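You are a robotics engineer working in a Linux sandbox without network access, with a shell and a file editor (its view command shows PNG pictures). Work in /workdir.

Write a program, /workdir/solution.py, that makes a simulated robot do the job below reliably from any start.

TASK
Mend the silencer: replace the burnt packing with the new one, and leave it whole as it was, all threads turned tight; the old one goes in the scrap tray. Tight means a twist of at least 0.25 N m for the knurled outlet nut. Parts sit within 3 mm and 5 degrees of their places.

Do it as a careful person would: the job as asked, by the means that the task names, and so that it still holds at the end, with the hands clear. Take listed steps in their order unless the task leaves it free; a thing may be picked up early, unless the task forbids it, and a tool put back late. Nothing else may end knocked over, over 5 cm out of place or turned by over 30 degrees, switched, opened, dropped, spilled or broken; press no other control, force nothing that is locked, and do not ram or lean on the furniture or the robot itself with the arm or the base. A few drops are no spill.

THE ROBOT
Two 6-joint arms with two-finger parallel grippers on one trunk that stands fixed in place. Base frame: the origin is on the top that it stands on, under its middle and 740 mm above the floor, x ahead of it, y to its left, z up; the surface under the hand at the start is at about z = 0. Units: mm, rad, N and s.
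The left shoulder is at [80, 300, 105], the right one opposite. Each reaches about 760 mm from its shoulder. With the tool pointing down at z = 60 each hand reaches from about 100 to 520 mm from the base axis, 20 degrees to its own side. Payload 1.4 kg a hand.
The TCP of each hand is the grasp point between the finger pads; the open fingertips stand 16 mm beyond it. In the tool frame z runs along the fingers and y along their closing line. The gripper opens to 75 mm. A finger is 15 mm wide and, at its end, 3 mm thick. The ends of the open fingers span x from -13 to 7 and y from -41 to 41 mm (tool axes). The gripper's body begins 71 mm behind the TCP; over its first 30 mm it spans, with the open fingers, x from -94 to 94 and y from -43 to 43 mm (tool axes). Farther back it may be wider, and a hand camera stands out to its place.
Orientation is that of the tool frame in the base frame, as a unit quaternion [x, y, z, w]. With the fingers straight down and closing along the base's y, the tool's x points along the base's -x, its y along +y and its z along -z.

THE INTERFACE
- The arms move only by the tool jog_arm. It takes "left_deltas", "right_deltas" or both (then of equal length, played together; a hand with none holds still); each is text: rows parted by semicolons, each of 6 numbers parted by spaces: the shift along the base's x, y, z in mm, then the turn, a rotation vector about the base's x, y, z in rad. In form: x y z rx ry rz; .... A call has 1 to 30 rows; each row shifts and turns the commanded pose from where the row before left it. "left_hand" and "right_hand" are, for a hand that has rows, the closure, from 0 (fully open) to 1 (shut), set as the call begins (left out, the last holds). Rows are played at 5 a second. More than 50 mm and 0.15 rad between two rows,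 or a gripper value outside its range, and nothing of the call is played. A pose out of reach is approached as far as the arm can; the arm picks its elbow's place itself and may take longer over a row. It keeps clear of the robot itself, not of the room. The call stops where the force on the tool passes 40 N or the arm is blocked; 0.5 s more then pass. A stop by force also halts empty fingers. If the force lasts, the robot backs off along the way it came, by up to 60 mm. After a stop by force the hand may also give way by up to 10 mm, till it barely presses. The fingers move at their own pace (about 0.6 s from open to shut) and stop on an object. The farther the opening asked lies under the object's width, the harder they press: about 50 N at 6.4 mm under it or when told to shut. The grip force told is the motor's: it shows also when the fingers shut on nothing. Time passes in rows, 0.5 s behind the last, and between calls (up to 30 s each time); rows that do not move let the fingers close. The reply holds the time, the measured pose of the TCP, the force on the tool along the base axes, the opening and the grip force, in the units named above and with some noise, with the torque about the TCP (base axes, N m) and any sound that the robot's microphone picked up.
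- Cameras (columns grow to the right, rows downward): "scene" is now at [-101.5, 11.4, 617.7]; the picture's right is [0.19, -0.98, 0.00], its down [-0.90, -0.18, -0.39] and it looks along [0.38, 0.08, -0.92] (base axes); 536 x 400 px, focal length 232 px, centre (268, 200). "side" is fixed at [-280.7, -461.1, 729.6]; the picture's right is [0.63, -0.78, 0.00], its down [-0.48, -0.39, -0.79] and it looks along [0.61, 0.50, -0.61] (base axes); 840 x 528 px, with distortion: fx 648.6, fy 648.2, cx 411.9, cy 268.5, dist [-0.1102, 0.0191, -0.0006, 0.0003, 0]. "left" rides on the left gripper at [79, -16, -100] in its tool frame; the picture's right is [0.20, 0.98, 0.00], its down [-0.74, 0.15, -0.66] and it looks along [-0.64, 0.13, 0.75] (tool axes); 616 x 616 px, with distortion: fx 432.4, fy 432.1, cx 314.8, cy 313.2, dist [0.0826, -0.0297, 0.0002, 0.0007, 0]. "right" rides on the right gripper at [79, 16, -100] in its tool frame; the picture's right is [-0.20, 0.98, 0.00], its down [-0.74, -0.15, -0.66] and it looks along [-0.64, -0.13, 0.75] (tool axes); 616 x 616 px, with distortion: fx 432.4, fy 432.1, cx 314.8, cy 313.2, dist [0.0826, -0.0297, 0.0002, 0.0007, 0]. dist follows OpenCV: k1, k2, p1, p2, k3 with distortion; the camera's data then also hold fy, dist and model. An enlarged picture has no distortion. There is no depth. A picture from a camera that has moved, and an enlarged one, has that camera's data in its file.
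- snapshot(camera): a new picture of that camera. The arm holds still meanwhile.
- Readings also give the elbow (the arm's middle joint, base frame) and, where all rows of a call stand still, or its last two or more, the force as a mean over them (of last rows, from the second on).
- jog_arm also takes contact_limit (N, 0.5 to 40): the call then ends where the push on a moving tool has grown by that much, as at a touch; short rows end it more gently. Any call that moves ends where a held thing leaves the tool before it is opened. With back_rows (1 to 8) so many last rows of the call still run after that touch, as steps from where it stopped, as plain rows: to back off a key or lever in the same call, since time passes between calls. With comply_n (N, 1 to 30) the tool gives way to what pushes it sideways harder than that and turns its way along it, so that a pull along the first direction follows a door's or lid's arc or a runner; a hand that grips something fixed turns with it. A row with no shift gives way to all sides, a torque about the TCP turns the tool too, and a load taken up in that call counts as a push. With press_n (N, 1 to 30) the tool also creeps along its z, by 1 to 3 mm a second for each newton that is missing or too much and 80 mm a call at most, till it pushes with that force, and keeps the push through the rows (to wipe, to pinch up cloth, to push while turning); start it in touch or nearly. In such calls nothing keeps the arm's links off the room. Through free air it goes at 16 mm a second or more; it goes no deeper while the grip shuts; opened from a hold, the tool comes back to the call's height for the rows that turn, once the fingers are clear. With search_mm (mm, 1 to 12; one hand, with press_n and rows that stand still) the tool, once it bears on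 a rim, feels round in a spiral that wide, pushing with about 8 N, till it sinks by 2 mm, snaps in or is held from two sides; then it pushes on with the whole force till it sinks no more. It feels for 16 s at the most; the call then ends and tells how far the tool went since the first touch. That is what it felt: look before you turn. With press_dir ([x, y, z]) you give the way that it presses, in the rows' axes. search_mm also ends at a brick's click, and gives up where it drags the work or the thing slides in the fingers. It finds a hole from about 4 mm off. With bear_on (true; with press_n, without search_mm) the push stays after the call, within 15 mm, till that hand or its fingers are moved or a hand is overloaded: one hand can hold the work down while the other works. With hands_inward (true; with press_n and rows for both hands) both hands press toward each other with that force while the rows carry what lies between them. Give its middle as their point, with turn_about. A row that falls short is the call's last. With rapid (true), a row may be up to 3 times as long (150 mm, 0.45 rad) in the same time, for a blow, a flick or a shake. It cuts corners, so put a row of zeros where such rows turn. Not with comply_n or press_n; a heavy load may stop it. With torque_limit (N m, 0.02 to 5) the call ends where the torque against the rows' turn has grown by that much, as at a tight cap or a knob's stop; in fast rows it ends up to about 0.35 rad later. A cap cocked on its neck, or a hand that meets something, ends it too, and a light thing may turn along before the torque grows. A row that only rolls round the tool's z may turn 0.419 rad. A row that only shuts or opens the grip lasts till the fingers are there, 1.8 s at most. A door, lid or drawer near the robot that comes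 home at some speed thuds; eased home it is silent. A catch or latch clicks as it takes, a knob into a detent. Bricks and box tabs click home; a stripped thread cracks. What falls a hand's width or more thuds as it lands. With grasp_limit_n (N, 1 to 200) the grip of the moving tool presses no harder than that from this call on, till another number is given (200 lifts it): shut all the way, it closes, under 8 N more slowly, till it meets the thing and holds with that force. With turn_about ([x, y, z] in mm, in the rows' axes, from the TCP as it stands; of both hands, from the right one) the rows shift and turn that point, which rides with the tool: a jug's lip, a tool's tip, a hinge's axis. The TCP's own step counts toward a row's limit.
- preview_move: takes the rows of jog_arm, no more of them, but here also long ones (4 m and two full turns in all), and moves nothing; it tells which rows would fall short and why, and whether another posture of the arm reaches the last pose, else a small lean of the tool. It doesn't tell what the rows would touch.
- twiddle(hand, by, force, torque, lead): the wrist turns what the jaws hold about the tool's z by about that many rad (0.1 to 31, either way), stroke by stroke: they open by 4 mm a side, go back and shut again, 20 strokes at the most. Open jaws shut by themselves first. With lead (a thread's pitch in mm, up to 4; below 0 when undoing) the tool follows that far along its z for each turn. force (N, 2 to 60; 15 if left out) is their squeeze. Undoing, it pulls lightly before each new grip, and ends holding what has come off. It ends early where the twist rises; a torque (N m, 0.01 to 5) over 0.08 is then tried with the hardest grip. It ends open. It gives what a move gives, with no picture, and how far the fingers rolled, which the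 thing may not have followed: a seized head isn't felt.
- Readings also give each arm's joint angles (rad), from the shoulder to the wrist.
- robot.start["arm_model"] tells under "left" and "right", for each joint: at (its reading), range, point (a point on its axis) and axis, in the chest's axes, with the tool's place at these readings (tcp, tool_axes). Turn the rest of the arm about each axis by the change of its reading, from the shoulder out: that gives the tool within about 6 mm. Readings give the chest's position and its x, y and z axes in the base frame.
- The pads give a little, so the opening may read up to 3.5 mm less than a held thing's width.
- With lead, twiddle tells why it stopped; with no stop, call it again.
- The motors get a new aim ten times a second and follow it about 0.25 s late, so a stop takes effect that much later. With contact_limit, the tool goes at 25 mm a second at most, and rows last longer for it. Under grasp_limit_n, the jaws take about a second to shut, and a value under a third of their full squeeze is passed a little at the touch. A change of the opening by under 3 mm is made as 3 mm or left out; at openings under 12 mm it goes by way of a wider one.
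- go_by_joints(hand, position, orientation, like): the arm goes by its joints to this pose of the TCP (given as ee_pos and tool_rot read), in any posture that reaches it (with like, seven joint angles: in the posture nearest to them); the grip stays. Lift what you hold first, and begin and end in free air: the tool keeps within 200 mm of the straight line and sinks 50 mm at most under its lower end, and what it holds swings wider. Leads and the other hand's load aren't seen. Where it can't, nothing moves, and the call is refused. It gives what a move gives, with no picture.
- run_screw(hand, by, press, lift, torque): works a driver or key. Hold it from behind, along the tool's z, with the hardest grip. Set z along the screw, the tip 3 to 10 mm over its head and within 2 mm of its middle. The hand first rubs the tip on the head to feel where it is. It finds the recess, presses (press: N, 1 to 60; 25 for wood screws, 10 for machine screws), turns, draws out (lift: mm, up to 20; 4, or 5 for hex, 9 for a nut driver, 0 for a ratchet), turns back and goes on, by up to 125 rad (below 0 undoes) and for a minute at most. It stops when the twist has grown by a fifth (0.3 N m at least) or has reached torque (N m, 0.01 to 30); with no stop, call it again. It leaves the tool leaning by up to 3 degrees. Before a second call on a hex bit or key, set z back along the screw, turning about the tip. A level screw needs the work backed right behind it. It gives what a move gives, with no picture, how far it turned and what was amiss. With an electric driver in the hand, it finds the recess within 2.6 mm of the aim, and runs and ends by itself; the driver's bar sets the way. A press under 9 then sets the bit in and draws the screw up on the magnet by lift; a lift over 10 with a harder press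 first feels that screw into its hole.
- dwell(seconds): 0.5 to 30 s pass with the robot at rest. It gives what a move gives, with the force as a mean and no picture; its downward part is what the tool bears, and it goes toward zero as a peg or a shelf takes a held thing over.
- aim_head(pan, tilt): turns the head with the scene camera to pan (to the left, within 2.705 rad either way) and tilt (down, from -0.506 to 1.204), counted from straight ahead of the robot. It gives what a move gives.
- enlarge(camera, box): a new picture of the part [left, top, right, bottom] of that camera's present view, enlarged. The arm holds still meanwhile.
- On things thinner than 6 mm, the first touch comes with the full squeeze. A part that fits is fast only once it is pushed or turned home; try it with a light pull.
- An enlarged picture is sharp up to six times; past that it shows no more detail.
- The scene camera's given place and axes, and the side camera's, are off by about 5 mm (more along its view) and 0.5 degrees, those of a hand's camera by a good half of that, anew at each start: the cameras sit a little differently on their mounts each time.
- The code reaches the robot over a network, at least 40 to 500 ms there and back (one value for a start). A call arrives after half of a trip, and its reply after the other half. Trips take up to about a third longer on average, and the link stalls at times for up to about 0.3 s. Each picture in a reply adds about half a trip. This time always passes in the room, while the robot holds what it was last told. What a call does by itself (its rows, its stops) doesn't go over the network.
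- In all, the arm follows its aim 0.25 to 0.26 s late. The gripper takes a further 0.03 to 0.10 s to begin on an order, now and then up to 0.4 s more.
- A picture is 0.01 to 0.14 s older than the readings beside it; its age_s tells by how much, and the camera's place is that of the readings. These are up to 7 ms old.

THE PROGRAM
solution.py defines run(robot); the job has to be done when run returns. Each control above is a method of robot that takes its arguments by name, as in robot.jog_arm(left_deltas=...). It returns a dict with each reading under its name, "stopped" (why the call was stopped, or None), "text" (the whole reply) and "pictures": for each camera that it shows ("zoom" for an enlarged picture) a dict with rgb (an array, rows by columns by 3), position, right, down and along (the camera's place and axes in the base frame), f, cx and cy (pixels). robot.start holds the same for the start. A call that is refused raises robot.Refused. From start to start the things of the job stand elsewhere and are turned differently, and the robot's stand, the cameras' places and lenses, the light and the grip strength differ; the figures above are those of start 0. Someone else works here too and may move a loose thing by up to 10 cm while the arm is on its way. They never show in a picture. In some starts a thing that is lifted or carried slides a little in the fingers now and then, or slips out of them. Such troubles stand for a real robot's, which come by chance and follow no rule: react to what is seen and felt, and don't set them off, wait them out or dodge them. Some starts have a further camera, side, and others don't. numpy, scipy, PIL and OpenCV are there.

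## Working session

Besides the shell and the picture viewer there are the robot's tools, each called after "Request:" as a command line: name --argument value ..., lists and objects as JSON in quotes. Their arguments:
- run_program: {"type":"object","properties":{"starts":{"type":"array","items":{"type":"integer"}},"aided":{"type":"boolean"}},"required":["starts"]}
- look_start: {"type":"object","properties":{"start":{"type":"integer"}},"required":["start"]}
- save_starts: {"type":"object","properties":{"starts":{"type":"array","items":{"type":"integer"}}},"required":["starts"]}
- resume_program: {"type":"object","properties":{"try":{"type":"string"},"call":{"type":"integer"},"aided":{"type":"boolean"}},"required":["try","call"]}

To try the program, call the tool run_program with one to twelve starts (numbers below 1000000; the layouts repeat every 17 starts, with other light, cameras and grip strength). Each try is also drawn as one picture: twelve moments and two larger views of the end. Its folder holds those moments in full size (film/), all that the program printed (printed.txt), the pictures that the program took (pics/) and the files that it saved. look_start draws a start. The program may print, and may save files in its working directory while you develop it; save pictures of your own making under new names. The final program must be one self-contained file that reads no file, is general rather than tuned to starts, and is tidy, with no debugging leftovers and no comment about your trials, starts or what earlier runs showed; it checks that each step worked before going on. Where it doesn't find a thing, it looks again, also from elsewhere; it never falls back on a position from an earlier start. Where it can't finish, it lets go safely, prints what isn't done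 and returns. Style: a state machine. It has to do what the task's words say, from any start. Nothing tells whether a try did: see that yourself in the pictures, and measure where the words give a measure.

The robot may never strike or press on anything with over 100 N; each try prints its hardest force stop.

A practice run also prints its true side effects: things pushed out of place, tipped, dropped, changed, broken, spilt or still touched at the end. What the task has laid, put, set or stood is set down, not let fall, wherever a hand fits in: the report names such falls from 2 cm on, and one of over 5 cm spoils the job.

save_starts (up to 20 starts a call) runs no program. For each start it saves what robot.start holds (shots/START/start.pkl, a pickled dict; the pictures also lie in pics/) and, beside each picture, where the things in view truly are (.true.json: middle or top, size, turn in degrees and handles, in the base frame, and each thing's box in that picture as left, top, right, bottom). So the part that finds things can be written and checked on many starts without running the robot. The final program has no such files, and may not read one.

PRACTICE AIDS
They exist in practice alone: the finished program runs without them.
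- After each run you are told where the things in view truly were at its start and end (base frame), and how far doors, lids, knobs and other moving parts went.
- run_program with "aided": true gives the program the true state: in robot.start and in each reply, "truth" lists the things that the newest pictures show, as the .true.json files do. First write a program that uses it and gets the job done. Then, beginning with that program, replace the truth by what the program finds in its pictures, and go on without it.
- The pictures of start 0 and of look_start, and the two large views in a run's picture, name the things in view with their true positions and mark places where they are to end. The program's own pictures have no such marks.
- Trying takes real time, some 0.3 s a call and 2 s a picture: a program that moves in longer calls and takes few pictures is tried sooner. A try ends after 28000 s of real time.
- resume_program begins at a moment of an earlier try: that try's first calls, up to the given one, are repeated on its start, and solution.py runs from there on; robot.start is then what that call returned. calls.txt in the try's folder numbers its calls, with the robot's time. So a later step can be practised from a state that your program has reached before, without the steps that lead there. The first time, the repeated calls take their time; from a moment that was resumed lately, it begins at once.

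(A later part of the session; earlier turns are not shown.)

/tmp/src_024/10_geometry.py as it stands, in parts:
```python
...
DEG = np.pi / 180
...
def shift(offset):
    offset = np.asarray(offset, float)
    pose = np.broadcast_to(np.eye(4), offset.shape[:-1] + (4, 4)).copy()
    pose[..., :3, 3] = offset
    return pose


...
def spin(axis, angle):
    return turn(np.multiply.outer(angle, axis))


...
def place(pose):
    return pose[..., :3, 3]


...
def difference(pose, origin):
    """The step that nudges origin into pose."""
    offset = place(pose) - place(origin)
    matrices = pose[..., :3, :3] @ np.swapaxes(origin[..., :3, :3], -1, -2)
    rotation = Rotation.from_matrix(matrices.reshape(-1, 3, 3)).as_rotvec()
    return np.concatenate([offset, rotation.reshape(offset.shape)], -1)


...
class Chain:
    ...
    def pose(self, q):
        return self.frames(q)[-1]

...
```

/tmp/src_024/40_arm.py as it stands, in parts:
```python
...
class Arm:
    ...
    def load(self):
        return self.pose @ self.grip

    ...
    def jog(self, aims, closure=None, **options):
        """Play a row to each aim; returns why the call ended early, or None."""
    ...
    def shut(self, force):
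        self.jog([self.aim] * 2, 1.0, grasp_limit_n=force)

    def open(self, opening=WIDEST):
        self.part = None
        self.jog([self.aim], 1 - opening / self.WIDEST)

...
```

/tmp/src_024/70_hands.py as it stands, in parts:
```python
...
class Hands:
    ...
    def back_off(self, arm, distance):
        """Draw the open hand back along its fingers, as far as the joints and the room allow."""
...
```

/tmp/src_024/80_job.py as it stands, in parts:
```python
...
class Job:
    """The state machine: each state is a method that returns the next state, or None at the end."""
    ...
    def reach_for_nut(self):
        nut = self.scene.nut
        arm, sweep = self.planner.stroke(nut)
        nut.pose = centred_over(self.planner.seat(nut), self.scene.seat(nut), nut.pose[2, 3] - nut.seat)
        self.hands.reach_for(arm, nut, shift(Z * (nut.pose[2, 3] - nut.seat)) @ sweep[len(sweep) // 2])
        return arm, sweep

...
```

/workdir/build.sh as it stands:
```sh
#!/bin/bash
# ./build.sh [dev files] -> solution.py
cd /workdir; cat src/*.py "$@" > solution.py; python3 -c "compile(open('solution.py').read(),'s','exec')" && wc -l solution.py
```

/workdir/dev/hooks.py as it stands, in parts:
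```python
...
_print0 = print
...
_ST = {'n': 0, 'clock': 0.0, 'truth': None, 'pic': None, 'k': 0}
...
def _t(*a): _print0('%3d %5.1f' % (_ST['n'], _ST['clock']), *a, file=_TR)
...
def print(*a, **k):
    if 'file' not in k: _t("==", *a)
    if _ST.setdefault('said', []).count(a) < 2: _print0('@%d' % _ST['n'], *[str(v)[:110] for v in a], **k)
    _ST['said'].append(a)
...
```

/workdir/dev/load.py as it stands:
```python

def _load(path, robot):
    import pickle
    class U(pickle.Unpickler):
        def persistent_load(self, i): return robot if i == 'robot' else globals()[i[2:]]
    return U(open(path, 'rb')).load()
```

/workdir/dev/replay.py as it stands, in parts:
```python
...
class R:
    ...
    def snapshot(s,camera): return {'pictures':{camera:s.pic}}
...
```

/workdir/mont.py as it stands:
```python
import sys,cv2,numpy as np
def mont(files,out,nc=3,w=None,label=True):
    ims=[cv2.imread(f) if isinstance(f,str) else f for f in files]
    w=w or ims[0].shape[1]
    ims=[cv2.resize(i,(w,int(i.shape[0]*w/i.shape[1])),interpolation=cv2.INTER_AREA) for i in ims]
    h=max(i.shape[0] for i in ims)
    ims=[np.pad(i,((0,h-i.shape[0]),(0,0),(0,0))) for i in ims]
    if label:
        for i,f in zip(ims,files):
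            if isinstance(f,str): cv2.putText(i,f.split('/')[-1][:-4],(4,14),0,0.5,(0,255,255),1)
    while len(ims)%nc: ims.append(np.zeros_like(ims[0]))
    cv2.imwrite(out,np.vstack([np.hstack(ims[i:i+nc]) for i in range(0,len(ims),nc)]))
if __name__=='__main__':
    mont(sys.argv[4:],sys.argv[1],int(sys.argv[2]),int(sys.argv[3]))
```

Request:
run_program --starts '[29,30,31,32,33,19,21,24,27,34,35,37]'

```text
start 29: the program ran to its end; ended at 765 s after 420 calls; force stops 0; side effects: none; picture: runs/025_start29/film.png
truly, at the start (base frame, mm): new packing middle [379.0, -182.0, 25.0], turned -124.0 degrees; silencer can middle [290.0, -50.0, 59.0], turned -90.0 degrees; silencer end cap middle [290.0, -50.0, 106.0], turned -90.0 degrees; knurled outlet nut middle [290.0, -50.0, 124.0], turned -90.0 degrees; scrap tray top [300.0, 210.0, 4.0], turned -90.0 degrees; scrap tray middle [300.0, 210.0, 18.0], turned -90.0 degrees; leaflet middle [593.0, 139.0, 133.0], turned -80.0 degrees; spray can middle [710.0, 550.0, 105.0], turned -114.0 degrees
truly, at the end (base frame, mm): new packing middle [289.0, -49.0, 59.0], turned -67.0 degrees; silencer can middle [290.0, -49.0, 59.0], turned -101.0 degrees; silencer end cap middle [290.0, -50.0, 106.0], turned -101.0 degrees; knurled outlet nut middle [290.0, -50.0, 125.0], turned -30.0 degrees; burnt packing middle [308.0, 206.0, 39.0], turned -20.0 degrees; scrap tray top [300.0, 210.0, 4.0], turned -90.0 degrees; scrap tray middle [300.0, 210.0, 18.0], turned -90.0 degrees
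The silencer is mended.

start 30: the program ran to its end; ended at 764 s after 426 calls; force stops 0; side effects: none; picture: runs/025_start30/film.png
truly, at the start (base frame, mm): new packing middle [330.0, -246.0, 25.0], turned -87.0 degrees; silencer can middle [290.0, -100.0, 59.0], turned -90.0 degrees; silencer end cap middle [290.0, -100.0, 106.0], turned -90.0 degrees; knurled outlet nut middle [290.0, -100.0, 124.0], turned -90.0 degrees; scrap tray top [300.0, 160.0, 4.0], turned -90.0 degrees; scrap tray middle [300.0, 160.0, 18.0], turned -90.0 degrees; leaflet middle [644.0, 176.0, 133.0], turned -83.0 degrees; spray can middle [710.0, 500.0, 105.0], turned -114.0 degrees
truly, at the end (base frame, mm): new packing middle [290.0, -101.0, 59.0], turned -86.0 degrees; silencer can middle [291.0, -100.0, 59.0], turned -89.0 degrees; silencer end cap middle [291.0, -100.0, 106.0], turned -89.0 degrees; knurled outlet nut middle [290.0, -100.0, 124.0], turned -17.0 degrees; burnt packing middle [310.0, 155.0, 39.0], turned -47.0 degrees; scrap tray top [300.0, 160.0, 4.0], turned -90.0 degrees; scrap tray middle [300.0, 160.0, 18.0], turned -90.0 degrees
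Setback: the nut is not where it was.
The silencer is mended.

start 31: the program ran to its end; ended at 797 s after 403 calls; force stops 0; side effects: none; picture: runs/025_start31/film.png
truly, at the start (base frame, mm): new packing middle [116.0, -115.0, 25.0], turned -109.0 degrees; silencer can middle [240.0, 0.0, 59.0], turned -90.0 degrees; silencer end cap middle [240.0, 0.0, 106.0], turned -90.0 degrees; knurled outlet nut middle [240.0, 0.0, 124.0], turned -90.0 degrees; scrap tray top [250.0, 260.0, 4.0], turned -90.0 degrees; leaflet middle [521.0, 292.0, 133.0], turned -75.0 degrees; scrap tray middle [250.0, 260.0, 18.0], turned -90.0 degrees; anti-seize tin middle [660.0, -580.0, 35.0], turned -67.0 degrees; spray can middle [660.0, 600.0, 105.0], turned -114.0 degrees
truly, at the end (base frame, mm): new packing middle [240.0, 0.0, 59.0], turned -125.0 degrees; silencer can middle [240.0, 1.0, 59.0], turned -89.0 degrees; silencer end cap middle [240.0, 1.0, 106.0], turned -87.0 degrees; knurled outlet nut middle [240.0, 0.0, 125.0], turned -86.0 degrees; burnt packing middle [256.0, 259.0, 39.0], turned -3.0 degrees; scrap tray top [250.0, 260.0, 4.0], turned -90.0 degrees; scrap tray middle [250.0, 260.0, 18.0], turned -90.0 degrees; leaflet middle [521.0, 292.0, 133.0], turned -75.0 degrees
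The silencer is mended.

start 32: the program ran to its end; ended at 762 s after 436 calls; force stops 0; side effects: none; picture: runs/025_start32/film.png
truly, at the start (base frame, mm): new packing middle [410.0, -169.0, 25.0], turned -64.0 degrees; silencer can middle [290.0, -50.0, 59.0], turned -90.0 degrees; silencer end cap middle [290.0, -50.0, 106.0], turned -90.0 degrees; knurled outlet nut middle [290.0, -50.0, 124.0], turned -90.0 degrees; scrap tray top [300.0, 210.0, 4.0], turned -90.0 degrees; leaflet middle [549.0, 301.0, 133.0], turned -88.0 degrees; scrap tray middle [300.0, 210.0, 18.0], turned -90.0 degrees; spray can middle [710.0, 550.0, 105.0], turned -114.0 degrees
truly, at the end (base frame, mm): new packing middle [290.0, -50.0, 59.0], turned -68.0 degrees; silencer can middle [291.0, -49.0, 59.0], turned -90.0 degrees; silencer end cap middle [290.0, -50.0, 106.0], turned -90.0 degrees; knurled outlet nut middle [290.0, -50.0, 124.0], turned -43.0 degrees; burnt packing middle [312.0, 207.0, 39.0], turned -18.0 degrees; scrap tray top [300.0, 210.0, 4.0], turned -90.0 degrees; scrap tray middle [300.0, 210.0, 18.0], turned -90.0 degrees; leaflet middle [549.0, 301.0, 133.0], turned -88.0 degrees
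The silencer is mended.

start 33: the program ran to its end; ended at 851 s after 386 calls; force stops 0; side effects: none; picture: runs/025_start33/film.png
truly, at the start (base frame, mm): new packing middle [303.0, -245.0, 25.0], turned -111.0 degrees; silencer can middle [240.0, -100.0, 59.0], turned -90.0 degrees; silencer end cap middle [240.0, -100.0, 106.0], turned -90.0 degrees; knurled outlet nut middle [240.0, -100.0, 124.0], turned -90.0 degrees; scrap tray top [250.0, 160.0, 4.0], turned -90.0 degrees; leaflet middle [555.0, 177.0, 133.0], turned -92.0 degrees; scrap tray middle [250.0, 160.0, 18.0], turned -90.0 degrees; spray can middle [660.0, 500.0, 105.0], turned -114.0 degrees
truly, at the end (base frame, mm): new packing middle [239.0, -101.0, 59.0], turned -80.0 degrees; silencer can middle [240.0, -101.0, 59.0], turned -80.0 degrees; silencer end cap middle [240.0, -100.0, 106.0], turned -81.0 degrees; knurled outlet nut middle [240.0, -100.0, 124.0], turned 24.0 degrees; burnt packing middle [252.0, 163.0, 39.0], turned -71.0 degrees; scrap tray top [250.0, 160.0, 4.0], turned -90.0 degrees; scrap tray middle [250.0, 160.0, 18.0], turned -90.0 degrees
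The silencer is mended.

start 19: the program ran to its end; ended at 775 s after 406 calls; force stops 0; side effects: none; picture: runs/025_start19/film.png
truly, at the start (base frame, mm): new packing middle [258.0, -215.0, 25.0], turned -13.0 degrees; silencer can middle [290.0, -50.0, 59.0], turned -90.0 degrees; silencer end cap middle [290.0, -50.0, 106.0], turned -90.0 degrees; knurled outlet nut middle [290.0, -50.0, 124.0], turned -90.0 degrees; scrap tray top [300.0, 210.0, 4.0], turned -90.0 degrees; scrap tray middle [300.0, 210.0, 18.0], turned -90.0 degrees; leaflet middle [612.0, 174.0, 133.0], turned -107.0 degrees; spray can middle [710.0, 550.0, 105.0], turned -114.0 degrees
truly, at the end (base frame, mm): new packing middle [290.0, -49.0, 59.0], turned -131.0 degrees; silencer can middle [291.0, -50.0, 59.0], turned -92.0 degrees; silencer end cap middle [291.0, -50.0, 106.0], turned -92.0 degrees; knurled outlet nut middle [290.0, -50.0, 124.0], turned -78.0 degrees; burnt packing middle [307.0, 208.0, 39.0], turned -29.0 degrees; scrap tray top [300.0, 210.0, 4.0], turned -90.0 degrees; scrap tray middle [300.0, 210.0, 18.0], turned -90.0 degrees
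The silencer is mended.

start 21: the program ran to its end; ended at 811 s after 478 calls; force stops 0; side effects: none; picture: runs/025_start21/film.png
truly, at the start (base frame, mm): new packing middle [98.0, -140.0, 25.0], turned -20.0 degrees; silencer can middle [290.0, -100.0, 59.0], turned -90.0 degrees; silencer end cap middle [290.0, -100.0, 106.0], turned -90.0 degrees; knurled outlet nut middle [290.0, -100.0, 124.0], turned -90.0 degrees; scrap tray top [300.0, 160.0, 4.0], turned -90.0 degrees; scrap tray middle [300.0, 160.0, 18.0], turned -90.0 degrees; leaflet middle [565.0, 17.0, 133.0], turned -72.0 degrees; spray can middle [710.0, 500.0, 105.0], turned -114.0 degrees
truly, at the end (base frame, mm): new packing middle [290.0, -100.0, 59.0], turned -135.0 degrees; silencer can middle [291.0, -100.0, 59.0], turned -89.0 degrees; silencer end cap middle [290.0, -100.0, 106.0], turned -89.0 degrees; knurled outlet nut middle [290.0, -100.0, 125.0], turned -15.0 degrees; burnt packing middle [306.0, 159.0, 39.0], turned -59.0 degrees; scrap tray top [300.0, 160.0, 4.0], turned -90.0 degrees; scrap tray middle [300.0, 160.0, 18.0], turned -90.0 degrees
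Setback: the burnt packing is not seen in the hand.
Setback: the burnt packing is not seen in the hand.
The silencer is mended.

start 24: the program ran to its end; ended at 814 s after 421 calls; force stops 0; side effects: none; picture: runs/025_start24/film.png
truly, at the start (base frame, mm): new packing middle [323.0, -244.0, 25.0], turned 19.0 degrees; silencer can middle [290.0, -100.0, 59.0], turned -90.0 degrees; silencer end cap middle [290.0, -100.0, 106.0], turned -90.0 degrees; knurled outlet nut middle [290.0, -100.0, 124.0], turned -90.0 degrees; scrap tray top [300.0, 160.0, 4.0], turned -90.0 degrees; scrap tray middle [300.0, 160.0, 18.0], turned -90.0 degrees; leaflet middle [568.0, 97.0, 133.0], turned -109.0 degrees; spray can middle [710.0, 500.0, 105.0], turned -114.0 degrees
truly, at the end (base frame, mm): new packing middle [290.0, -99.0, 59.0], turned -139.0 degrees; silencer can middle [290.0, -99.0, 59.0], turned -89.0 degrees; silencer end cap middle [290.0, -100.0, 106.0], turned -90.0 degrees; knurled outlet nut middle [290.0, -100.0, 124.0], turned -108.0 degrees; burnt packing middle [307.0, 157.0, 39.0], turned -52.0 degrees; scrap tray top [300.0, 160.0, 4.0], turned -90.0 degrees; scrap tray middle [300.0, 160.0, 18.0], turned -90.0 degrees
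The silencer is mended.

start 27: the program ran to its end; ended at 762 s after 424 calls; force stops 0; side effects: none; picture: runs/025_start27/film.png
truly, at the start (base frame, mm): new packing middle [215.0, 27.0, 25.0], turned -2.0 degrees; silencer can middle [290.0, 0.0, 59.0], turned -90.0 degrees; silencer end cap middle [290.0, 0.0, 106.0], turned -90.0 degrees; knurled outlet nut middle [290.0, 0.0, 124.0], turned -90.0 degrees; scrap tray top [300.0, 260.0, 4.0], turned -90.0 degrees; scrap tray middle [300.0, 260.0, 18.0], turned -90.0 degrees; leaflet middle [592.0, 109.0, 133.0], turned -78.0 degrees; anti-seize tin middle [710.0, -580.0, 35.0], turned -67.0 degrees; spray can middle [710.0, 600.0, 105.0], turned -114.0 degrees
truly, at the end (base frame, mm): new packing middle [290.0, 0.0, 59.0], turned 159.0 degrees; silencer can middle [290.0, 1.0, 59.0], turned -91.0 degrees; silencer end cap middle [290.0, 1.0, 106.0], turned -90.0 degrees; knurled outlet nut middle [290.0, 0.0, 125.0], turned -40.0 degrees; burnt packing middle [303.0, 260.0, 39.0], turned -28.0 degrees; scrap tray top [300.0, 260.0, 4.0], turned -90.0 degrees; scrap tray middle [300.0, 260.0, 18.0], turned -90.0 degrees
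The silencer is mended.

start 34: the program ran to its end; ended at 906 s after 406 calls; force stops 0; side effects: none; picture: runs/025_start34/film.png
truly, at the start (base frame, mm): new packing middle [254.0, -203.0, 25.0], turned -119.0 degrees; silencer can middle [240.0, 0.0, 59.0], turned -90.0 degrees; silencer end cap middle [240.0, 0.0, 106.0], turned -90.0 degrees; knurled outlet nut middle [240.0, 0.0, 124.0], turned -90.0 degrees; scrap tray top [250.0, 260.0, 4.0], turned -90.0 degrees; leaflet middle [506.0, 165.0, 133.0], turned -99.0 degrees; scrap tray middle [250.0, 260.0, 18.0], turned -90.0 degrees; anti-seize tin middle [660.0, -580.0, 35.0], turned -67.0 degrees; spray can middle [660.0, 600.0, 105.0], turned -114.0 degrees
truly, at the end (base frame, mm): new packing middle [240.0, 0.0, 59.0], turned -132.0 degrees; silencer can middle [240.0, 1.0, 59.0], turned -87.0 degrees; silencer end cap middle [240.0, 0.0, 106.0], turned -85.0 degrees; knurled outlet nut middle [240.0, 0.0, 124.0], turned -78.0 degrees; burnt packing middle [255.0, 259.0, 39.0], turned -8.0 degrees; scrap tray top [250.0, 260.0, 4.0], turned -90.0 degrees; scrap tray middle [250.0, 260.0, 18.0], turned -90.0 degrees
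The silencer is mended.

start 35: the program ran to its end; ended at 824 s after 446 calls; force stops 0; side effects: none; picture: runs/025_start35/film.png
truly, at the start (base frame, mm): new packing middle [155.0, -100.0, 25.0], turned 71.0 degrees; silencer can middle [290.0, -150.0, 59.0], turned -90.0 degrees; silencer end cap middle [290.0, -150.0, 106.0], turned -90.0 degrees; knurled outlet nut middle [290.0, -150.0, 124.0], turned -90.0 degrees; scrap tray top [300.0, 110.0, 4.0], turned -90.0 degrees; leaflet middle [551.0, 157.0, 133.0], turned -94.0 degrees; scrap tray middle [300.0, 110.0, 18.0], turned -90.0 degrees; spray can middle [710.0, 450.0, 105.0], turned -114.0 degrees
truly, at the end (base frame, mm): new packing middle [290.0, -150.0, 59.0], turned -106.0 degrees; silencer can middle [291.0, -150.0, 59.0], turned -85.0 degrees; silencer end cap middle [290.0, -150.0, 106.0], turned -84.0 degrees; knurled outlet nut middle [290.0, -150.0, 124.0], turned -32.0 degrees; burnt packing middle [304.0, 111.0, 39.0], turned -60.0 degrees; scrap tray top [300.0, 110.0, 4.0], turned -90.0 degrees; scrap tray middle [300.0, 110.0, 18.0], turned -90.0 degrees
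The silencer is mended.

start 37: the program ran to its end; ended at 771 s after 424 calls; force stops 0; side effects: none; picture: runs/025_start37/film.png
truly, at the start (base frame, mm): new packing middle [275.0, -351.0, 25.0], turned 140.0 degrees; silencer can middle [240.0, -100.0, 59.0], turned -90.0 degrees; silencer end cap middle [240.0, -100.0, 106.0], turned -90.0 degrees; knurled outlet nut middle [240.0, -100.0, 124.0], turned -90.0 degrees; scrap tray top [250.0, 160.0, 4.0], turned -90.0 degrees; scrap tray middle [250.0, 160.0, 18.0], turned -90.0 degrees; leaflet middle [490.0, 77.0, 133.0], turned -98.0 degrees; spray can middle [660.0, 500.0, 105.0], turned -114.0 degrees
truly, at the end (base frame, mm): new packing middle [239.0, -99.0, 59.0], turned -139.0 degrees; silencer can middle [240.0, -99.0, 59.0], turned -89.0 degrees; silencer end cap middle [240.0, -100.0, 106.0], turned -89.0 degrees; knurled outlet nut middle [240.0, -100.0, 124.0], turned -80.0 degrees; burnt packing middle [250.0, 163.0, 39.0], turned -61.0 degrees; scrap tray top [250.0, 160.0, 4.0], turned -90.0 degrees; scrap tray middle [250.0, 160.0, 18.0], turned -90.0 degrees
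The silencer is mended.
```

```bash
cd /workdir && cmp solution.py <(cat src/*.py) && echo clean-build; cp solution.py /tmp/solution_025.py; cp solution.py dev/solution_025.txt; for s in 0 1 3 5 6 8 9 11; do echo "start $s"; grep "stroke<tighten" runs/024_start$s/trace.txt | grep torque_limit | tail -3 | sed -e 's/  */ /g' | sed -e 's/.*lag/lag/' | cut -c1-260; done
```

```text
clean-build
start 0
lag [ 1.4 0. -1.6 0.2 -0.6 -0.4] F [-0.7 2.6 -0.7] Tz 0.05 w 39.7 
lag [0. 0. 0. 0. 0. 0.] F [ 0.3 -0.4 0.1] Tz -0.05 w 38.7 !! ['stopped in row 27 (left hand): the torque grew by the amount asked; the commanded pose is now the measured one']
lag [0. 0. 0. 0. 0. 0.] F [-0.3 0. 0.3] Tz -0.02 w 38.9 !! ['stopped in row 12 (left hand): the torque grew by the amount asked; the commanded pose is now the measured one']
start 1
lag [-1.2 0.2 -1.9 0.6 0.6 -0.2] F [ 0.5 -1.8 -0.4] Tz 0.04 w 39.4 
lag [0. 0. 0. 0. 0. 0.] F [ 0.6 -0.4 0.2] Tz -0.06 w 39.8 !! ['stopped in row 17 (right hand): the torque grew by the amount asked; the commanded pose is now the measured one']
lag [0. 0. 0. 0. 0. 0.] F [-0.2 0.8 1.3] Tz -0.01 w 38.9 !! ['stopped in row 17 (right hand): the torque grew by the amount asked; the commanded pose is now the measured one']
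start 3
lag [ 0.3 1.1 -1.8 0.2 0.2 -2.9] F [ 2.3 -0.8 2.7] Tz 0.40 w 39.0 
lag [0. 0. 0. 0. 0. 0.] F [ 0.3 -0.9 0.1] Tz -0.05 w 39.0 !! ['stopped in row 12 (right hand): the torque grew by the amount asked; the commanded pose is now the measured one']
lag [0. 0. 0. 0. 0. 0.] F [ 0.9 0.3 -0.1] Tz 0.08 w 39.3 !! ['stopped in row 11 (right hand): the torque grew by the amount asked; the commanded pose is now the measured one']
start 5
lag [ 1.6 1.8 -2.4 -0.4 -0.2 -1.1] F [2. 2.6 0.9] Tz 0.09 w 39.5 
lag [0. 0. 0. 0. 0. 0.] F [0. 0.2 0. ] Tz -0.01 w 40.0 !! ['stopped in row 14 (right hand): the torque grew by the amount asked; the commanded pose is now the measured one']
lag [0. 0. 0. 0. 0. 0.] F [ 0. 0.2 -0.1] Tz -0.04 w 39.0 !! ['stopped in row 10 (right hand): the torque grew by the amount asked; the commanded pose is now the measured one']
start 6
lag [ 1.2 -0.8 -1. -0.2 -0.4 -0.7] F [-2.7 0.6 0.3] Tz 0.05 w 39.8 
lag [0. 0. 0. 0. 0. 0.] F [0.4 0.1 0. ] Tz -0.06 w 39.6 !! ['stopped in row 17 (left hand): the torque grew by the amount asked; the commanded pose is now the measured one']
lag [0. 0. 0. 0. 0. 0.] F [ 1. -1.1 -0.4] Tz -0.03 w 39.1 !! ['stopped in row 21 (left hand): the torque grew by the amount asked; the commanded pose is now the measured one']
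start 8
lag [ 0.9 1.1 -1.4 0.4 -1. -0.3] F [ 0.9 -1.6 -0.1] Tz 0.08 w 38.9 !! ['stops so far: 1']
lag [0. 0. 0. 0. 0. 0.] F [-0.2 -1.3 0. ] Tz 0.02 w 38.9 !! ['stops so far: 1', 'stopped in row 15 (left hand): the torque grew by the amount asked; the commanded pose is now the measured one']
lag [0. 0. 0. 0. 0. 0.] F [ 0.6 -0.8 -0.3] Tz -0.01 w 38.9 !! ['stops so far: 1', 'stopped in row 21 (left hand): the torque grew by the amount asked; the commanded pose is now the measured one']
start 9
lag [ 2.6 0.5 -1.9 0.1 -0.3 -0.6] F [0.2 1.5 2.6] Tz 0.07 w 39.8 
lag [0. 0. 0. 0. 0. 0.] F [ 0. 0.2 -0.4] Tz 0.01 w 39.8 !! ['stopped in row 20 (right hand): the torque grew by the amount asked; the commanded pose is now the measured one']
lag [0. 0. 0. 0. 0. 0.] F [0.9 0. 0. ] Tz 0.05 w 39.3 !! ['stopped in row 10 (right hand): the torque grew by the amount asked; the commanded pose is now the measured one']
start 11
lag [-0.1 2.1 -2.6 0.7 -0.1 -2.9] F [ 1.1 -6. 3.1] Tz 0.50 w 39.0 
lag [0. 0. 0. 0. 0. 0.] F [-0.4 -2. 0.1] Tz 0.03 w 38.8 !! ['stopped in row 9 (left hand): the torque grew by the amount asked; the commanded pose is now the measured one']
lag [0. 0. 0. 0. 0. 0.] F [-0.8 -0.3 -0.4] Tz -0.01 w 39.0 !! ['stopped in row 18 (left hand): the torque grew by the amount asked; the commanded pose is now the measured one']
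```

```bash
cd /workdir && grep -l "left the tool" runs/*/trace.txt runs/*/printed.txt 2>/dev/null; grep -h "left the tool" runs/*/trace.txt | sed -e 's/  */ /g' | cut -c1-300 | head
```

```text
runs/017_start3/trace.txt
runs/017_start3/printed.txt
 84 226.5 r reach<lift_out<unscrew_nut n3 d [ 0. 0.1 13.4] p [ 242.7 -101.7 161.2] lag [0. 0. 0. 0. 0. 0.] F [-2. -1.8 -1.6] Tz 0.01 w 15.6 !! ['stopped in row 3 (right hand): the held thing left the tool; the commanded pose is now the measured one']
<run_path>.Trouble: the right arm stopped: stopped in row 3 (right hand): the held thing left the tool; the commanded pose is now the measured one
```

```bash
cd /workdir && ls runs/025_start29/pics | grep zoom.png | head -3; ls runs/025_start29/pics | grep "zoom.png" | tail -3; ls runs/025_start29/pics | grep "right.png\|left.png" | sed -n 3,9p; cat shots/12/pics/000_scene.true.json 2>/dev/null | python3 -c "
import json,sys
d=json.load(sys.stdin); t=d['things'] if isinstance(d,dict) else d
for o in t: print({k:v for k,v in o.items() if k!='box'})" | cut -c1-260
```

```text
006_zoom.png
007_zoom.png
008_zoom.png
364_zoom.png
460_zoom.png
461_zoom.png
012_left.png
014_left.png
019_right.png
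021_right.png
027_right.png
029_right.png
031_right.png
{'name': 'new packing', 'centre': [379.0, -182.0, 25.0], 'size': [51.0, 51.0, 70.0], 'yaw': -124.0, 'tilt': 90, 'foot_top_z': [0.0, 51.0]}
{'name': 'silencer can', 'centre': [290.0, -50.0, 59.0], 'size': [58.0, 58.0, 90.0], 'yaw': -90.0, 'tilt': 0, 'foot_top_z': [14.0, 104.0]}
{'name': 'silencer end cap', 'centre': [290.0, -50.0, 106.0], 'size': [58.0, 58.0, 20.0], 'yaw': -90.0, 'tilt': 0, 'foot_top_z': [96.0, 116.0]}
{'name': 'knurled outlet nut', 'centre': [290.0, -50.0, 124.0], 'size': [41.0, 41.0, 17.0], 'yaw': -90.0, 'tilt': 0, 'foot_top_z': [116.0, 133.0]}
{'name': 'scrap tray', 'top': [300.0, 210.0, 4.0], 'size': [164.0, 124.0], 'yaw': -90.0}
{'name': 'scrap tray', 'centre': [300.0, 210.0, 18.0], 'size': [170.0, 130.0, 35.0], 'yaw': -90.0, 'tilt': 0, 'foot_top_z': [0.0, 35.0]}
{'name': 'leaflet', 'centre': [593.0, 139.0, 133.0], 'size': [420.0, 193.0, 265.0], 'yaw': -80.0, 'tilt': 0, 'foot_top_z': [0.0, 265.0]}
{'name': 'spray can', 'centre': [710.0, 550.0, 105.0], 'size': [65.0, 62.0, 210.0], 'yaw': -114.0, 'tilt': 0, 'foot_top_z': [0.0, 210.0]}
```

```bash
cd /workdir && P=runs/025_start29/pics; python3 mont.py view/a.png 3 1500 $P/006_zoom.png $P/460_zoom.png $P/012_left.png $P/019_right.png $P/027_right.png $P/461_zoom.png
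```

```text
(no output)
```

View /workdir/view/a.png

```text
read_image /workdir/view/a.png failed: ret.returncode=1, ret.stderr=b'convert: the picture is 4500x3000 pixels; each side may be at most 4096\n'
```

```bash
cd /workdir && P=runs/025_start29/pics; python3 mont.py view/a.png 3 500 $P/006_zoom.png $P/460_zoom.png $P/012_left.png $P/019_right.png $P/027_right.png $P/461_zoom.png && python3 -c "
from PIL import Image; print(Image.open('view/a.png').size)"
```

```text
(1500, 1000)
```

View /workdir/view/a.png

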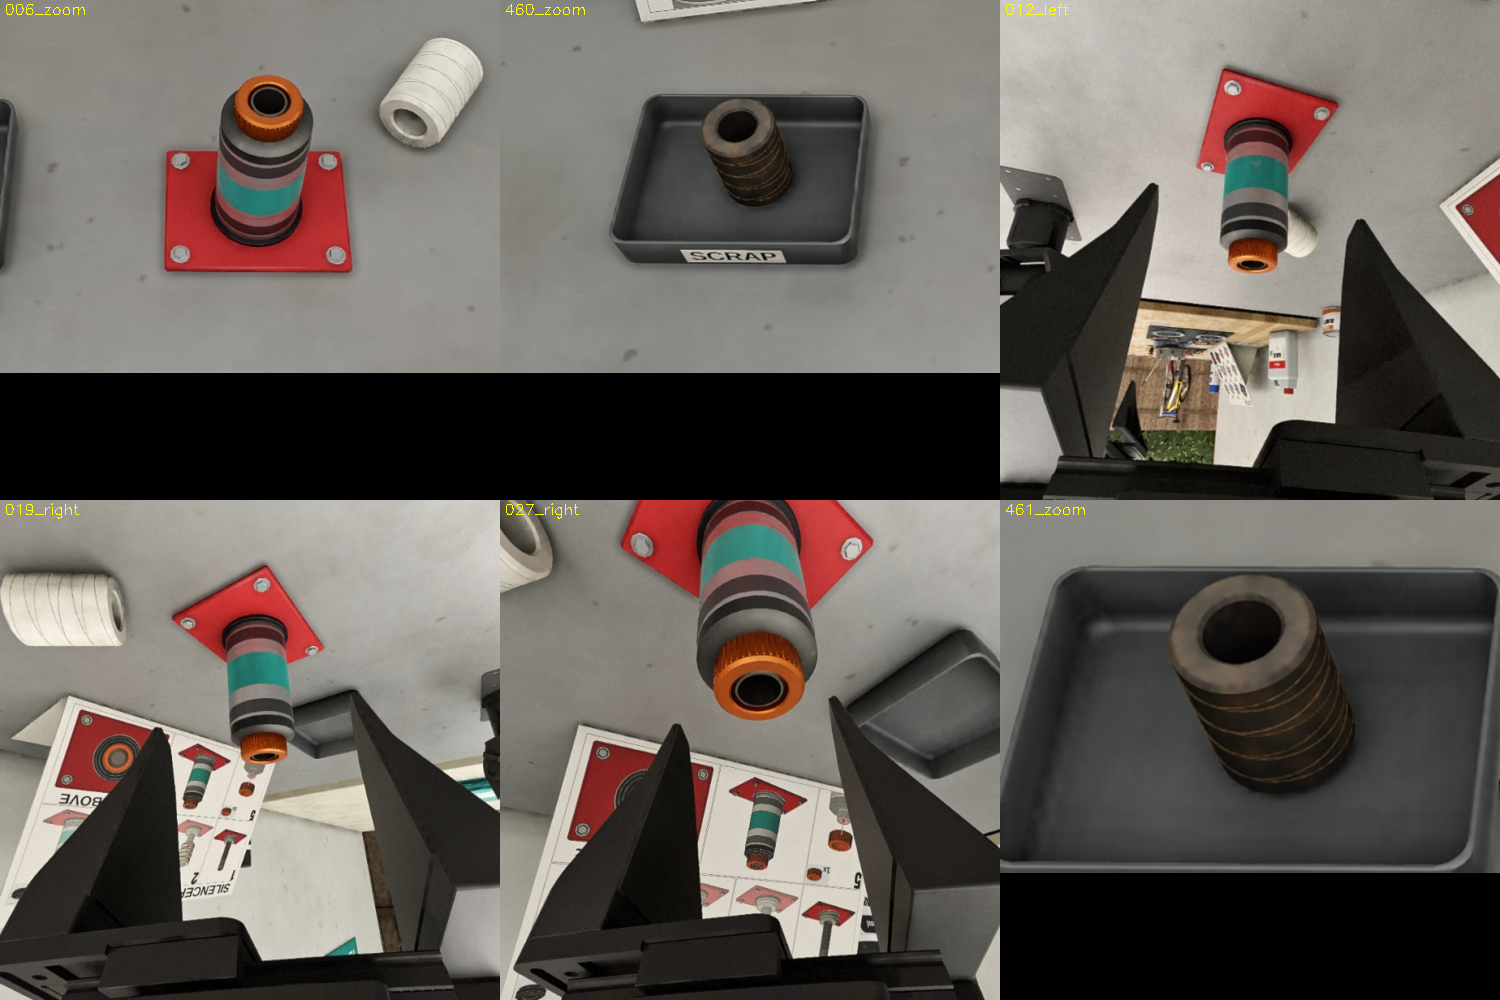

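```bash
cd /workdir && cat > dev/twist.py <<'E'

_stand0 = Job.stand_down
def _stand(self):
    _stand0(self)
    if not self.tight: return
    _t('== TWIST TEST')
    arm, sweep = self.reach_for_nut(); nut = self.scene.nut
    level = shift(Z * (nut.pose[2, 3] - nut.seat)) @ sweep
    arm.shut(60); side = arm.side; a0 = arm.aim; r0 = arm.reading; T = []
    c = place(nut.pose) + place(arm.aim) - place(arm.pose)
    for k in range(0, 16):
        arm.jog([shift(c) @ spin(Z, 0.008 * k) @ shift(-c) @ a0]); T.append((-_ST['reply'][side + '_torque'][2], difference(arm.reading, r0)[5] / DEG))
    _t('twist', ' '.join('%.2f@%.1f' % t for t in T))
    _print0('breakaway %.2f, running %.2f' % (max(t[0] for t in T), np.median([t[0] for t in T[-3:]])))
    arm.open(); self.hands.back_off(arm, 50); self.robot.snapshot(camera='scene')
Job.stand_down = _stand
E
./build.sh dev/hooks.py dev/twist.py
```

```text
1941 solution.py
```

Request:
run_program --starts '[21,40,41,42,43,44,45,46,47,48,49,50]' --aided true

```text
start 21: the program ran to its end; ended at 756 s after 432 calls; force stops 0; side effects: none; picture: runs/026_start21/film.png
truly, at the start (base frame, mm): new packing middle [98.0, -140.0, 25.0], turned -20.0 degrees; silencer can middle [290.0, -100.0, 59.0], turned -90.0 degrees; silencer end cap middle [290.0, -100.0, 106.0], turned -90.0 degrees; knurled outlet nut middle [290.0, -100.0, 124.0], turned -90.0 degrees; scrap tray top [300.0, 160.0, 4.0], turned -90.0 degrees; scrap tray middle [300.0, 160.0, 18.0], turned -90.0 degrees; leaflet middle [565.0, 17.0, 133.0], turned -72.0 degrees; spray can middle [710.0, 500.0, 105.0], turned -114.0 degrees
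truly, at the end (base frame, mm): new packing middle [291.0, -99.0, 59.0], turned -139.0 degrees; silencer can middle [291.0, -100.0, 59.0], turned -89.0 degrees; silencer end cap middle [291.0, -100.0, 106.0], turned -88.0 degrees; knurled outlet nut middle [290.0, -100.0, 124.0], turned -133.0 degrees; burnt packing middle [304.0, 161.0, 39.0], turned -59.0 degrees; scrap tray top [300.0, 160.0, 4.0], turned -90.0 degrees; leaflet middle [565.0, 17.0, 133.0], turned -72.0 degrees; scrap tray middle [300.0, 160.0, 18.0], turned -90.0 degrees
breakaway 0.43, running 0.38
@432 The silencer is mended.

start 40: the program ran to its end; ended at 827 s after 458 calls; force stops 0; side effects: none; picture: runs/026_start40/film.png
truly, at the start (base frame, mm): new packing middle [328.0, -145.0, 25.0], turned -117.0 degrees; silencer can middle [290.0, 50.0, 59.0], turned -90.0 degrees; silencer end cap middle [290.0, 50.0, 106.0], turned -90.0 degrees; knurled outlet nut middle [290.0, 50.0, 124.0], turned -90.0 degrees; scrap tray top [300.0, 310.0, 4.0], turned -90.0 degrees; scrap tray middle [300.0, 310.0, 18.0], turned -90.0 degrees; leaflet middle [634.0, 276.0, 133.0], turned -102.0 degrees; anti-seize tin middle [710.0, -530.0, 35.0], turned -67.0 degrees
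truly, at the end (base frame, mm): new packing middle [290.0, 50.0, 59.0], turned -114.0 degrees; silencer can middle [291.0, 49.0, 59.0], turned -90.0 degrees; silencer end cap middle [290.0, 50.0, 106.0], turned -89.0 degrees; knurled outlet nut middle [290.0, 50.0, 124.0], turned -30.0 degrees; burnt packing middle [306.0, 309.0, 39.0], turned -8.0 degrees; scrap tray top [300.0, 310.0, 4.0], turned -90.0 degrees; scrap tray middle [300.0, 310.0, 18.0], turned -90.0 degrees; leaflet middle [634.0, 276.0, 133.0], turned -102.0 degrees
breakaway 0.48, running 0.39
@458 The silencer is mended.

start 41: the program ran to its end; ended at 914 s after 435 calls; force stops 0; side effects: none; picture: runs/026_start41/film.png
truly, at the start (base frame, mm): new packing middle [323.0, -244.0, 25.0], turned 19.0 degrees; silencer can middle [290.0, -100.0, 59.0], turned -90.0 degrees; silencer end cap middle [290.0, -100.0, 106.0], turned -90.0 degrees; knurled outlet nut middle [290.0, -100.0, 124.0], turned -90.0 degrees; scrap tray top [300.0, 160.0, 4.0], turned -90.0 degrees; scrap tray middle [300.0, 160.0, 18.0], turned -90.0 degrees; leaflet middle [568.0, 97.0, 133.0], turned -109.0 degrees; spray can middle [710.0, 500.0, 105.0], turned -114.0 degrees
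truly, at the end (base frame, mm): new packing middle [290.0, -100.0, 59.0], turned -141.0 degrees; silencer can middle [290.0, -99.0, 59.0], turned -89.0 degrees; silencer end cap middle [290.0, -100.0, 106.0], turned -89.0 degrees; knurled outlet nut middle [290.0, -100.0, 124.0], turned -104.0 degrees; burnt packing middle [308.0, 154.0, 39.0], turned -48.0 degrees; scrap tray top [300.0, 160.0, 4.0], turned -90.0 degrees; scrap tray middle [300.0, 160.0, 18.0], turned -90.0 degrees; leaflet middle [568.0, 97.0, 133.0], turned -109.0 degrees
breakaway 0.41, running 0.37
@435 The silencer is mended.

start 42: the program ran to its end; ended at 795 s after 428 calls; force stops 0; side effects: none; picture: runs/026_start42/film.png
truly, at the start (base frame, mm): new packing middle [251.0, -120.0, 25.0], turned 8.0 degrees; silencer can middle [290.0, 50.0, 59.0], turned -90.0 degrees; silencer end cap middle [290.0, 50.0, 106.0], turned -90.0 degrees; knurled outlet nut middle [290.0, 50.0, 124.0], turned -90.0 degrees; scrap tray top [300.0, 310.0, 4.0], turned -90.0 degrees; scrap tray middle [300.0, 310.0, 18.0], turned -90.0 degrees; leaflet middle [575.0, 235.0, 133.0], turned -104.0 degrees; anti-seize tin middle [710.0, -530.0, 35.0], turned -67.0 degrees
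truly, at the end (base frame, mm): new packing middle [290.0, 51.0, 59.0], turned 69.0 degrees; silencer can middle [291.0, 50.0, 59.0], turned -88.0 degrees; silencer end cap middle [290.0, 50.0, 106.0], turned -88.0 degrees; knurled outlet nut middle [290.0, 50.0, 125.0], turned -58.0 degrees; burnt packing middle [310.0, 309.0, 39.0], turned -25.0 degrees; scrap tray top [300.0, 310.0, 4.0], turned -90.0 degrees; scrap tray middle [300.0, 310.0, 18.0], turned -90.0 degrees; leaflet middle [575.0, 235.0, 133.0], turned -104.0 degrees
breakaway 0.48, running 0.29
@428 The silencer is mended.

start 43: the program ran to its end; ended at 750 s after 507 calls; force stops 0; side effects: none; picture: runs/026_start43/film.png
truly, at the start (base frame, mm): new packing middle [149.0, -213.0, 25.0], turned 7.0 degrees; silencer can middle [290.0, -50.0, 59.0], turned -90.0 degrees; silencer end cap middle [290.0, -50.0, 106.0], turned -90.0 degrees; knurled outlet nut middle [290.0, -50.0, 124.0], turned -90.0 degrees; scrap tray top [300.0, 210.0, 4.0], turned -90.0 degrees; scrap tray middle [300.0, 210.0, 18.0], turned -90.0 degrees; leaflet middle [581.0, 194.0, 133.0], turned -87.0 degrees; spray can middle [710.0, 550.0, 105.0], turned -114.0 degrees
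truly, at the end (base frame, mm): 
@185 Setback: the left arm stopped: stopped in row 22 (left hand): the arm was blocked (hand on something outside);
@186 Setback: the burnt packing cannot be put down the way it is held.
@265 Setback: the burnt packing does not come down to its place.
@273 Setback: the scrap tray is not where it was.
@331 Setback: no hand has room to take the new packing.
@342 Setback: no hand has room to take the new packing.
@507 Not done: the new packing is not in its place; the can is not in its place; the nut is not in its place; the n

start 44: the program ran to its end; ended at 880 s after 461 calls; force stops 0; side effects: none; picture: runs/026_start44/film.png
truly, at the start (base frame, mm): new packing middle [215.0, 27.0, 25.0], turned -2.0 degrees; silencer can middle [290.0, 0.0, 59.0], turned -90.0 degrees; silencer end cap middle [290.0, 0.0, 106.0], turned -90.0 degrees; knurled outlet nut middle [290.0, 0.0, 124.0], turned -90.0 degrees; scrap tray top [300.0, 260.0, 4.0], turned -90.0 degrees; scrap tray middle [300.0, 260.0, 18.0], turned -90.0 degrees; leaflet middle [592.0, 109.0, 133.0], turned -78.0 degrees; anti-seize tin middle [710.0, -580.0, 35.0], turned -67.0 degrees; spray can middle [710.0, 600.0, 105.0], turned -114.0 degrees
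truly, at the end (base frame, mm): new packing middle [290.0, 0.0, 59.0], turned 159.0 degrees; silencer can middle [291.0, -1.0, 59.0], turned -89.0 degrees; silencer end cap middle [291.0, 0.0, 106.0], turned -89.0 degrees; knurled outlet nut middle [290.0, 0.0, 124.0], turned -29.0 degrees; burnt packing middle [305.0, 260.0, 39.0], turned -32.0 degrees; scrap tray top [300.0, 260.0, 4.0], turned -90.0 degrees; scrap tray middle [300.0, 260.0, 18.0], turned -90.0 degrees; leaflet middle [592.0, 109.0, 133.0], turned -78.0 degrees
breakaway 0.40, running 0.28
@461 The silencer is mended.

start 45: the program ran to its end; ended at 832 s after 468 calls; force stops 0; side effects: none; picture: runs/026_start45/film.png
truly, at the start (base frame, mm): new packing middle [31.0, -109.0, 25.0], turned 69.0 degrees; silencer can middle [240.0, 0.0, 59.0], turned -90.0 degrees; silencer end cap middle [240.0, 0.0, 106.0], turned -90.0 degrees; knurled outlet nut middle [240.0, 0.0, 124.0], turned -90.0 degrees; scrap tray top [250.0, 260.0, 4.0], turned -90.0 degrees; leaflet middle [571.0, 217.0, 133.0], turned -99.0 degrees; scrap tray middle [250.0, 260.0, 18.0], turned -90.0 degrees; anti-seize tin middle [660.0, -580.0, 35.0], turned -67.0 degrees; spray can middle [660.0, 600.0, 105.0], turned -114.0 degrees
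truly, at the end (base frame, mm): new packing middle [241.0, 0.0, 59.0], turned 106.0 degrees; silencer can middle [240.0, 1.0, 59.0], turned -87.0 degrees; silencer end cap middle [240.0, 0.0, 106.0], turned -86.0 degrees; knurled outlet nut middle [240.0, 0.0, 124.0], turned -79.0 degrees; burnt packing middle [260.0, 256.0, 39.0], turned -8.0 degrees; scrap tray top [250.0, 259.0, 4.0], turned -90.0 degrees; scrap tray middle [250.0, 259.0, 18.0], turned -90.0 degrees; leaflet middle [571.0, 217.0, 133.0], turned -99.0 degrees
breakaway 0.48, running 0.40
@468 The silencer is mended.

start 46: the program ran to its end; ended at 818 s after 456 calls; force stops 0; side effects: none; picture: runs/026_start46/film.png
truly, at the start (base frame, mm): new packing middle [379.0, -182.0, 25.0], turned -124.0 degrees; silencer can middle [290.0, -50.0, 59.0], turned -90.0 degrees; silencer end cap middle [290.0, -50.0, 106.0], turned -90.0 degrees; knurled outlet nut middle [290.0, -50.0, 124.0], turned -90.0 degrees; scrap tray top [300.0, 210.0, 4.0], turned -90.0 degrees; scrap tray middle [300.0, 210.0, 18.0], turned -90.0 degrees; leaflet middle [593.0, 139.0, 133.0], turned -80.0 degrees; spray can middle [710.0, 550.0, 105.0], turned -114.0 degrees
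truly, at the end (base frame, mm): new packing middle [291.0, -50.0, 59.0], turned -57.0 degrees; silencer can middle [290.0, -50.0, 59.0], turned -106.0 degrees; silencer end cap middle [289.0, -50.0, 106.0], turned -111.0 degrees; knurled outlet nut middle [290.0, -50.0, 125.0], turned -17.0 degrees; burnt packing middle [307.0, 206.0, 39.0], turned -20.0 degrees; scrap tray top [300.0, 210.0, 4.0], turned -90.0 degrees; scrap tray middle [300.0, 210.0, 18.0], turned -90.0 degrees; leaflet middle [593.0, 139.0, 133.0], turned -80.0 degrees
breakaway 0.46, running 0.35
@456 The silencer is mended.

start 47: the program ran to its end; ended at 959 s after 436 calls; force stops 0; side effects: none; picture: runs/026_start47/film.png
truly, at the start (base frame, mm): new packing middle [330.0, -246.0, 25.0], turned -87.0 degrees; silencer can middle [290.0, -100.0, 59.0], turned -90.0 degrees; silencer end cap middle [290.0, -100.0, 106.0], turned -90.0 degrees; knurled outlet nut middle [290.0, -100.0, 124.0], turned -90.0 degrees; scrap tray top [300.0, 160.0, 4.0], turned -90.0 degrees; scrap tray middle [300.0, 160.0, 18.0], turned -90.0 degrees; leaflet middle [644.0, 176.0, 133.0], turned -83.0 degrees; spray can middle [710.0, 500.0, 105.0], turned -114.0 degrees
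truly, at the end (base frame, mm): new packing middle [290.0, -101.0, 59.0], turned -82.0 degrees; silencer can middle [291.0, -100.0, 59.0], turned -89.0 degrees; silencer end cap middle [291.0, -100.0, 106.0], turned -89.0 degrees; knurled outlet nut middle [290.0, -100.0, 124.0], turned -45.0 degrees; burnt packing middle [304.0, 158.0, 39.0], turned -63.0 degrees; scrap tray top [300.0, 160.0, 4.0], turned -90.0 degrees; scrap tray middle [300.0, 160.0, 18.0], turned -90.0 degrees
breakaway 0.45, running 0.34
@436 The silencer is mended.

start 48: the program ran to its end; ended at 950 s after 442 calls; force stops 0; side effects: none; picture: runs/026_start48/film.png
truly, at the start (base frame, mm): new packing middle [116.0, -115.0, 25.0], turned -109.0 degrees; silencer can middle [240.0, 0.0, 59.0], turned -90.0 degrees; silencer end cap middle [240.0, 0.0, 106.0], turned -90.0 degrees; knurled outlet nut middle [240.0, 0.0, 124.0], turned -90.0 degrees; scrap tray top [250.0, 260.0, 4.0], turned -90.0 degrees; leaflet middle [521.0, 292.0, 133.0], turned -75.0 degrees; scrap tray middle [250.0, 260.0, 18.0], turned -90.0 degrees; anti-seize tin middle [660.0, -580.0, 35.0], turned -67.0 degrees; spray can middle [660.0, 600.0, 105.0], turned -114.0 degrees
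truly, at the end (base frame, mm): new packing middle [240.0, 0.0, 59.0], turned -118.0 degrees; silencer can middle [241.0, 0.0, 59.0], turned -89.0 degrees; silencer end cap middle [240.0, 0.0, 106.0], turned -89.0 degrees; knurled outlet nut middle [240.0, 0.0, 125.0], turned 99.0 degrees; burnt packing middle [256.0, 259.0, 39.0], turned -9.0 degrees; scrap tray top [250.0, 260.0, 4.0], turned -90.0 degrees; scrap tray middle [250.0, 260.0, 18.0], turned -90.0 degrees; leaflet middle [521.0, 292.0, 133.0], turned -75.0 degrees
breakaway 0.69, running 0.46
@442 The silencer is mended.

start 49: the program ran to its end; ended at 821 s after 486 calls; force stops 0; side effects: none; picture: runs/026_start49/film.png
truly, at the start (base frame, mm): new packing middle [410.0, -169.0, 25.0], turned -64.0 degrees; silencer can middle [290.0, -50.0, 59.0], turned -90.0 degrees; silencer end cap middle [290.0, -50.0, 106.0], turned -90.0 degrees; knurled outlet nut middle [290.0, -50.0, 124.0], turned -90.0 degrees; scrap tray top [300.0, 210.0, 4.0], turned -90.0 degrees; leaflet middle [549.0, 301.0, 133.0], turned -88.0 degrees; scrap tray middle [300.0, 210.0, 18.0], turned -90.0 degrees; spray can middle [710.0, 550.0, 105.0], turned -114.0 degrees
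truly, at the end (base frame, mm): new packing middle [290.0, -50.0, 59.0], turned -95.0 degrees; silencer can middle [290.0, -49.0, 59.0], turned -90.0 degrees; silencer end cap middle [290.0, -50.0, 106.0], turned -91.0 degrees; knurled outlet nut middle [290.0, -50.0, 124.0], turned -64.0 degrees; burnt packing middle [300.0, 210.0, 39.0], turned -20.0 degrees; scrap tray top [300.0, 210.0, 4.0], turned -90.0 degrees; scrap tray middle [300.0, 210.0, 18.0], turned -90.0 degrees; leaflet middle [549.0, 301.0, 133.0], turned -88.0 degrees
breakaway 0.50, running 0.37
@486 The silencer is mended.

start 50: the program ran to its end; ended at 926 s after 408 calls; force stops 0; side effects: none; picture: runs/026_start50/film.png
truly, at the start (base frame, mm): new packing middle [303.0, -245.0, 25.0], turned -111.0 degrees; silencer can middle [240.0, -100.0, 59.0], turned -90.0 degrees; silencer end cap middle [240.0, -100.0, 106.0], turned -90.0 degrees; knurled outlet nut middle [240.0, -100.0, 124.0], turned -90.0 degrees; scrap tray top [250.0, 160.0, 4.0], turned -90.0 degrees; leaflet middle [555.0, 177.0, 133.0], turned -92.0 degrees; scrap tray middle [250.0, 160.0, 18.0], turned -90.0 degrees; spray can middle [660.0, 500.0, 105.0], turned -114.0 degrees
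truly, at the end (base frame, mm): new packing middle [240.0, -101.0, 59.0], turned -87.0 degrees; silencer can middle [240.0, -101.0, 59.0], turned -81.0 degrees; silencer end cap middle [240.0, -100.0, 106.0], turned -83.0 degrees; knurled outlet nut middle [240.0, -100.0, 125.0], turned 39.0 degrees; burnt packing middle [253.0, 163.0, 39.0], turned -72.0 degrees; scrap tray top [250.0, 160.0, 4.0], turned -90.0 degrees; scrap tray middle [250.0, 160.0, 18.0], turned -90.0 degrees; leaflet middle [555.0, 177.0, 133.0], turned -92.0 degrees
breakaway 0.46, running 0.33
@408 The silencer is mended.
```

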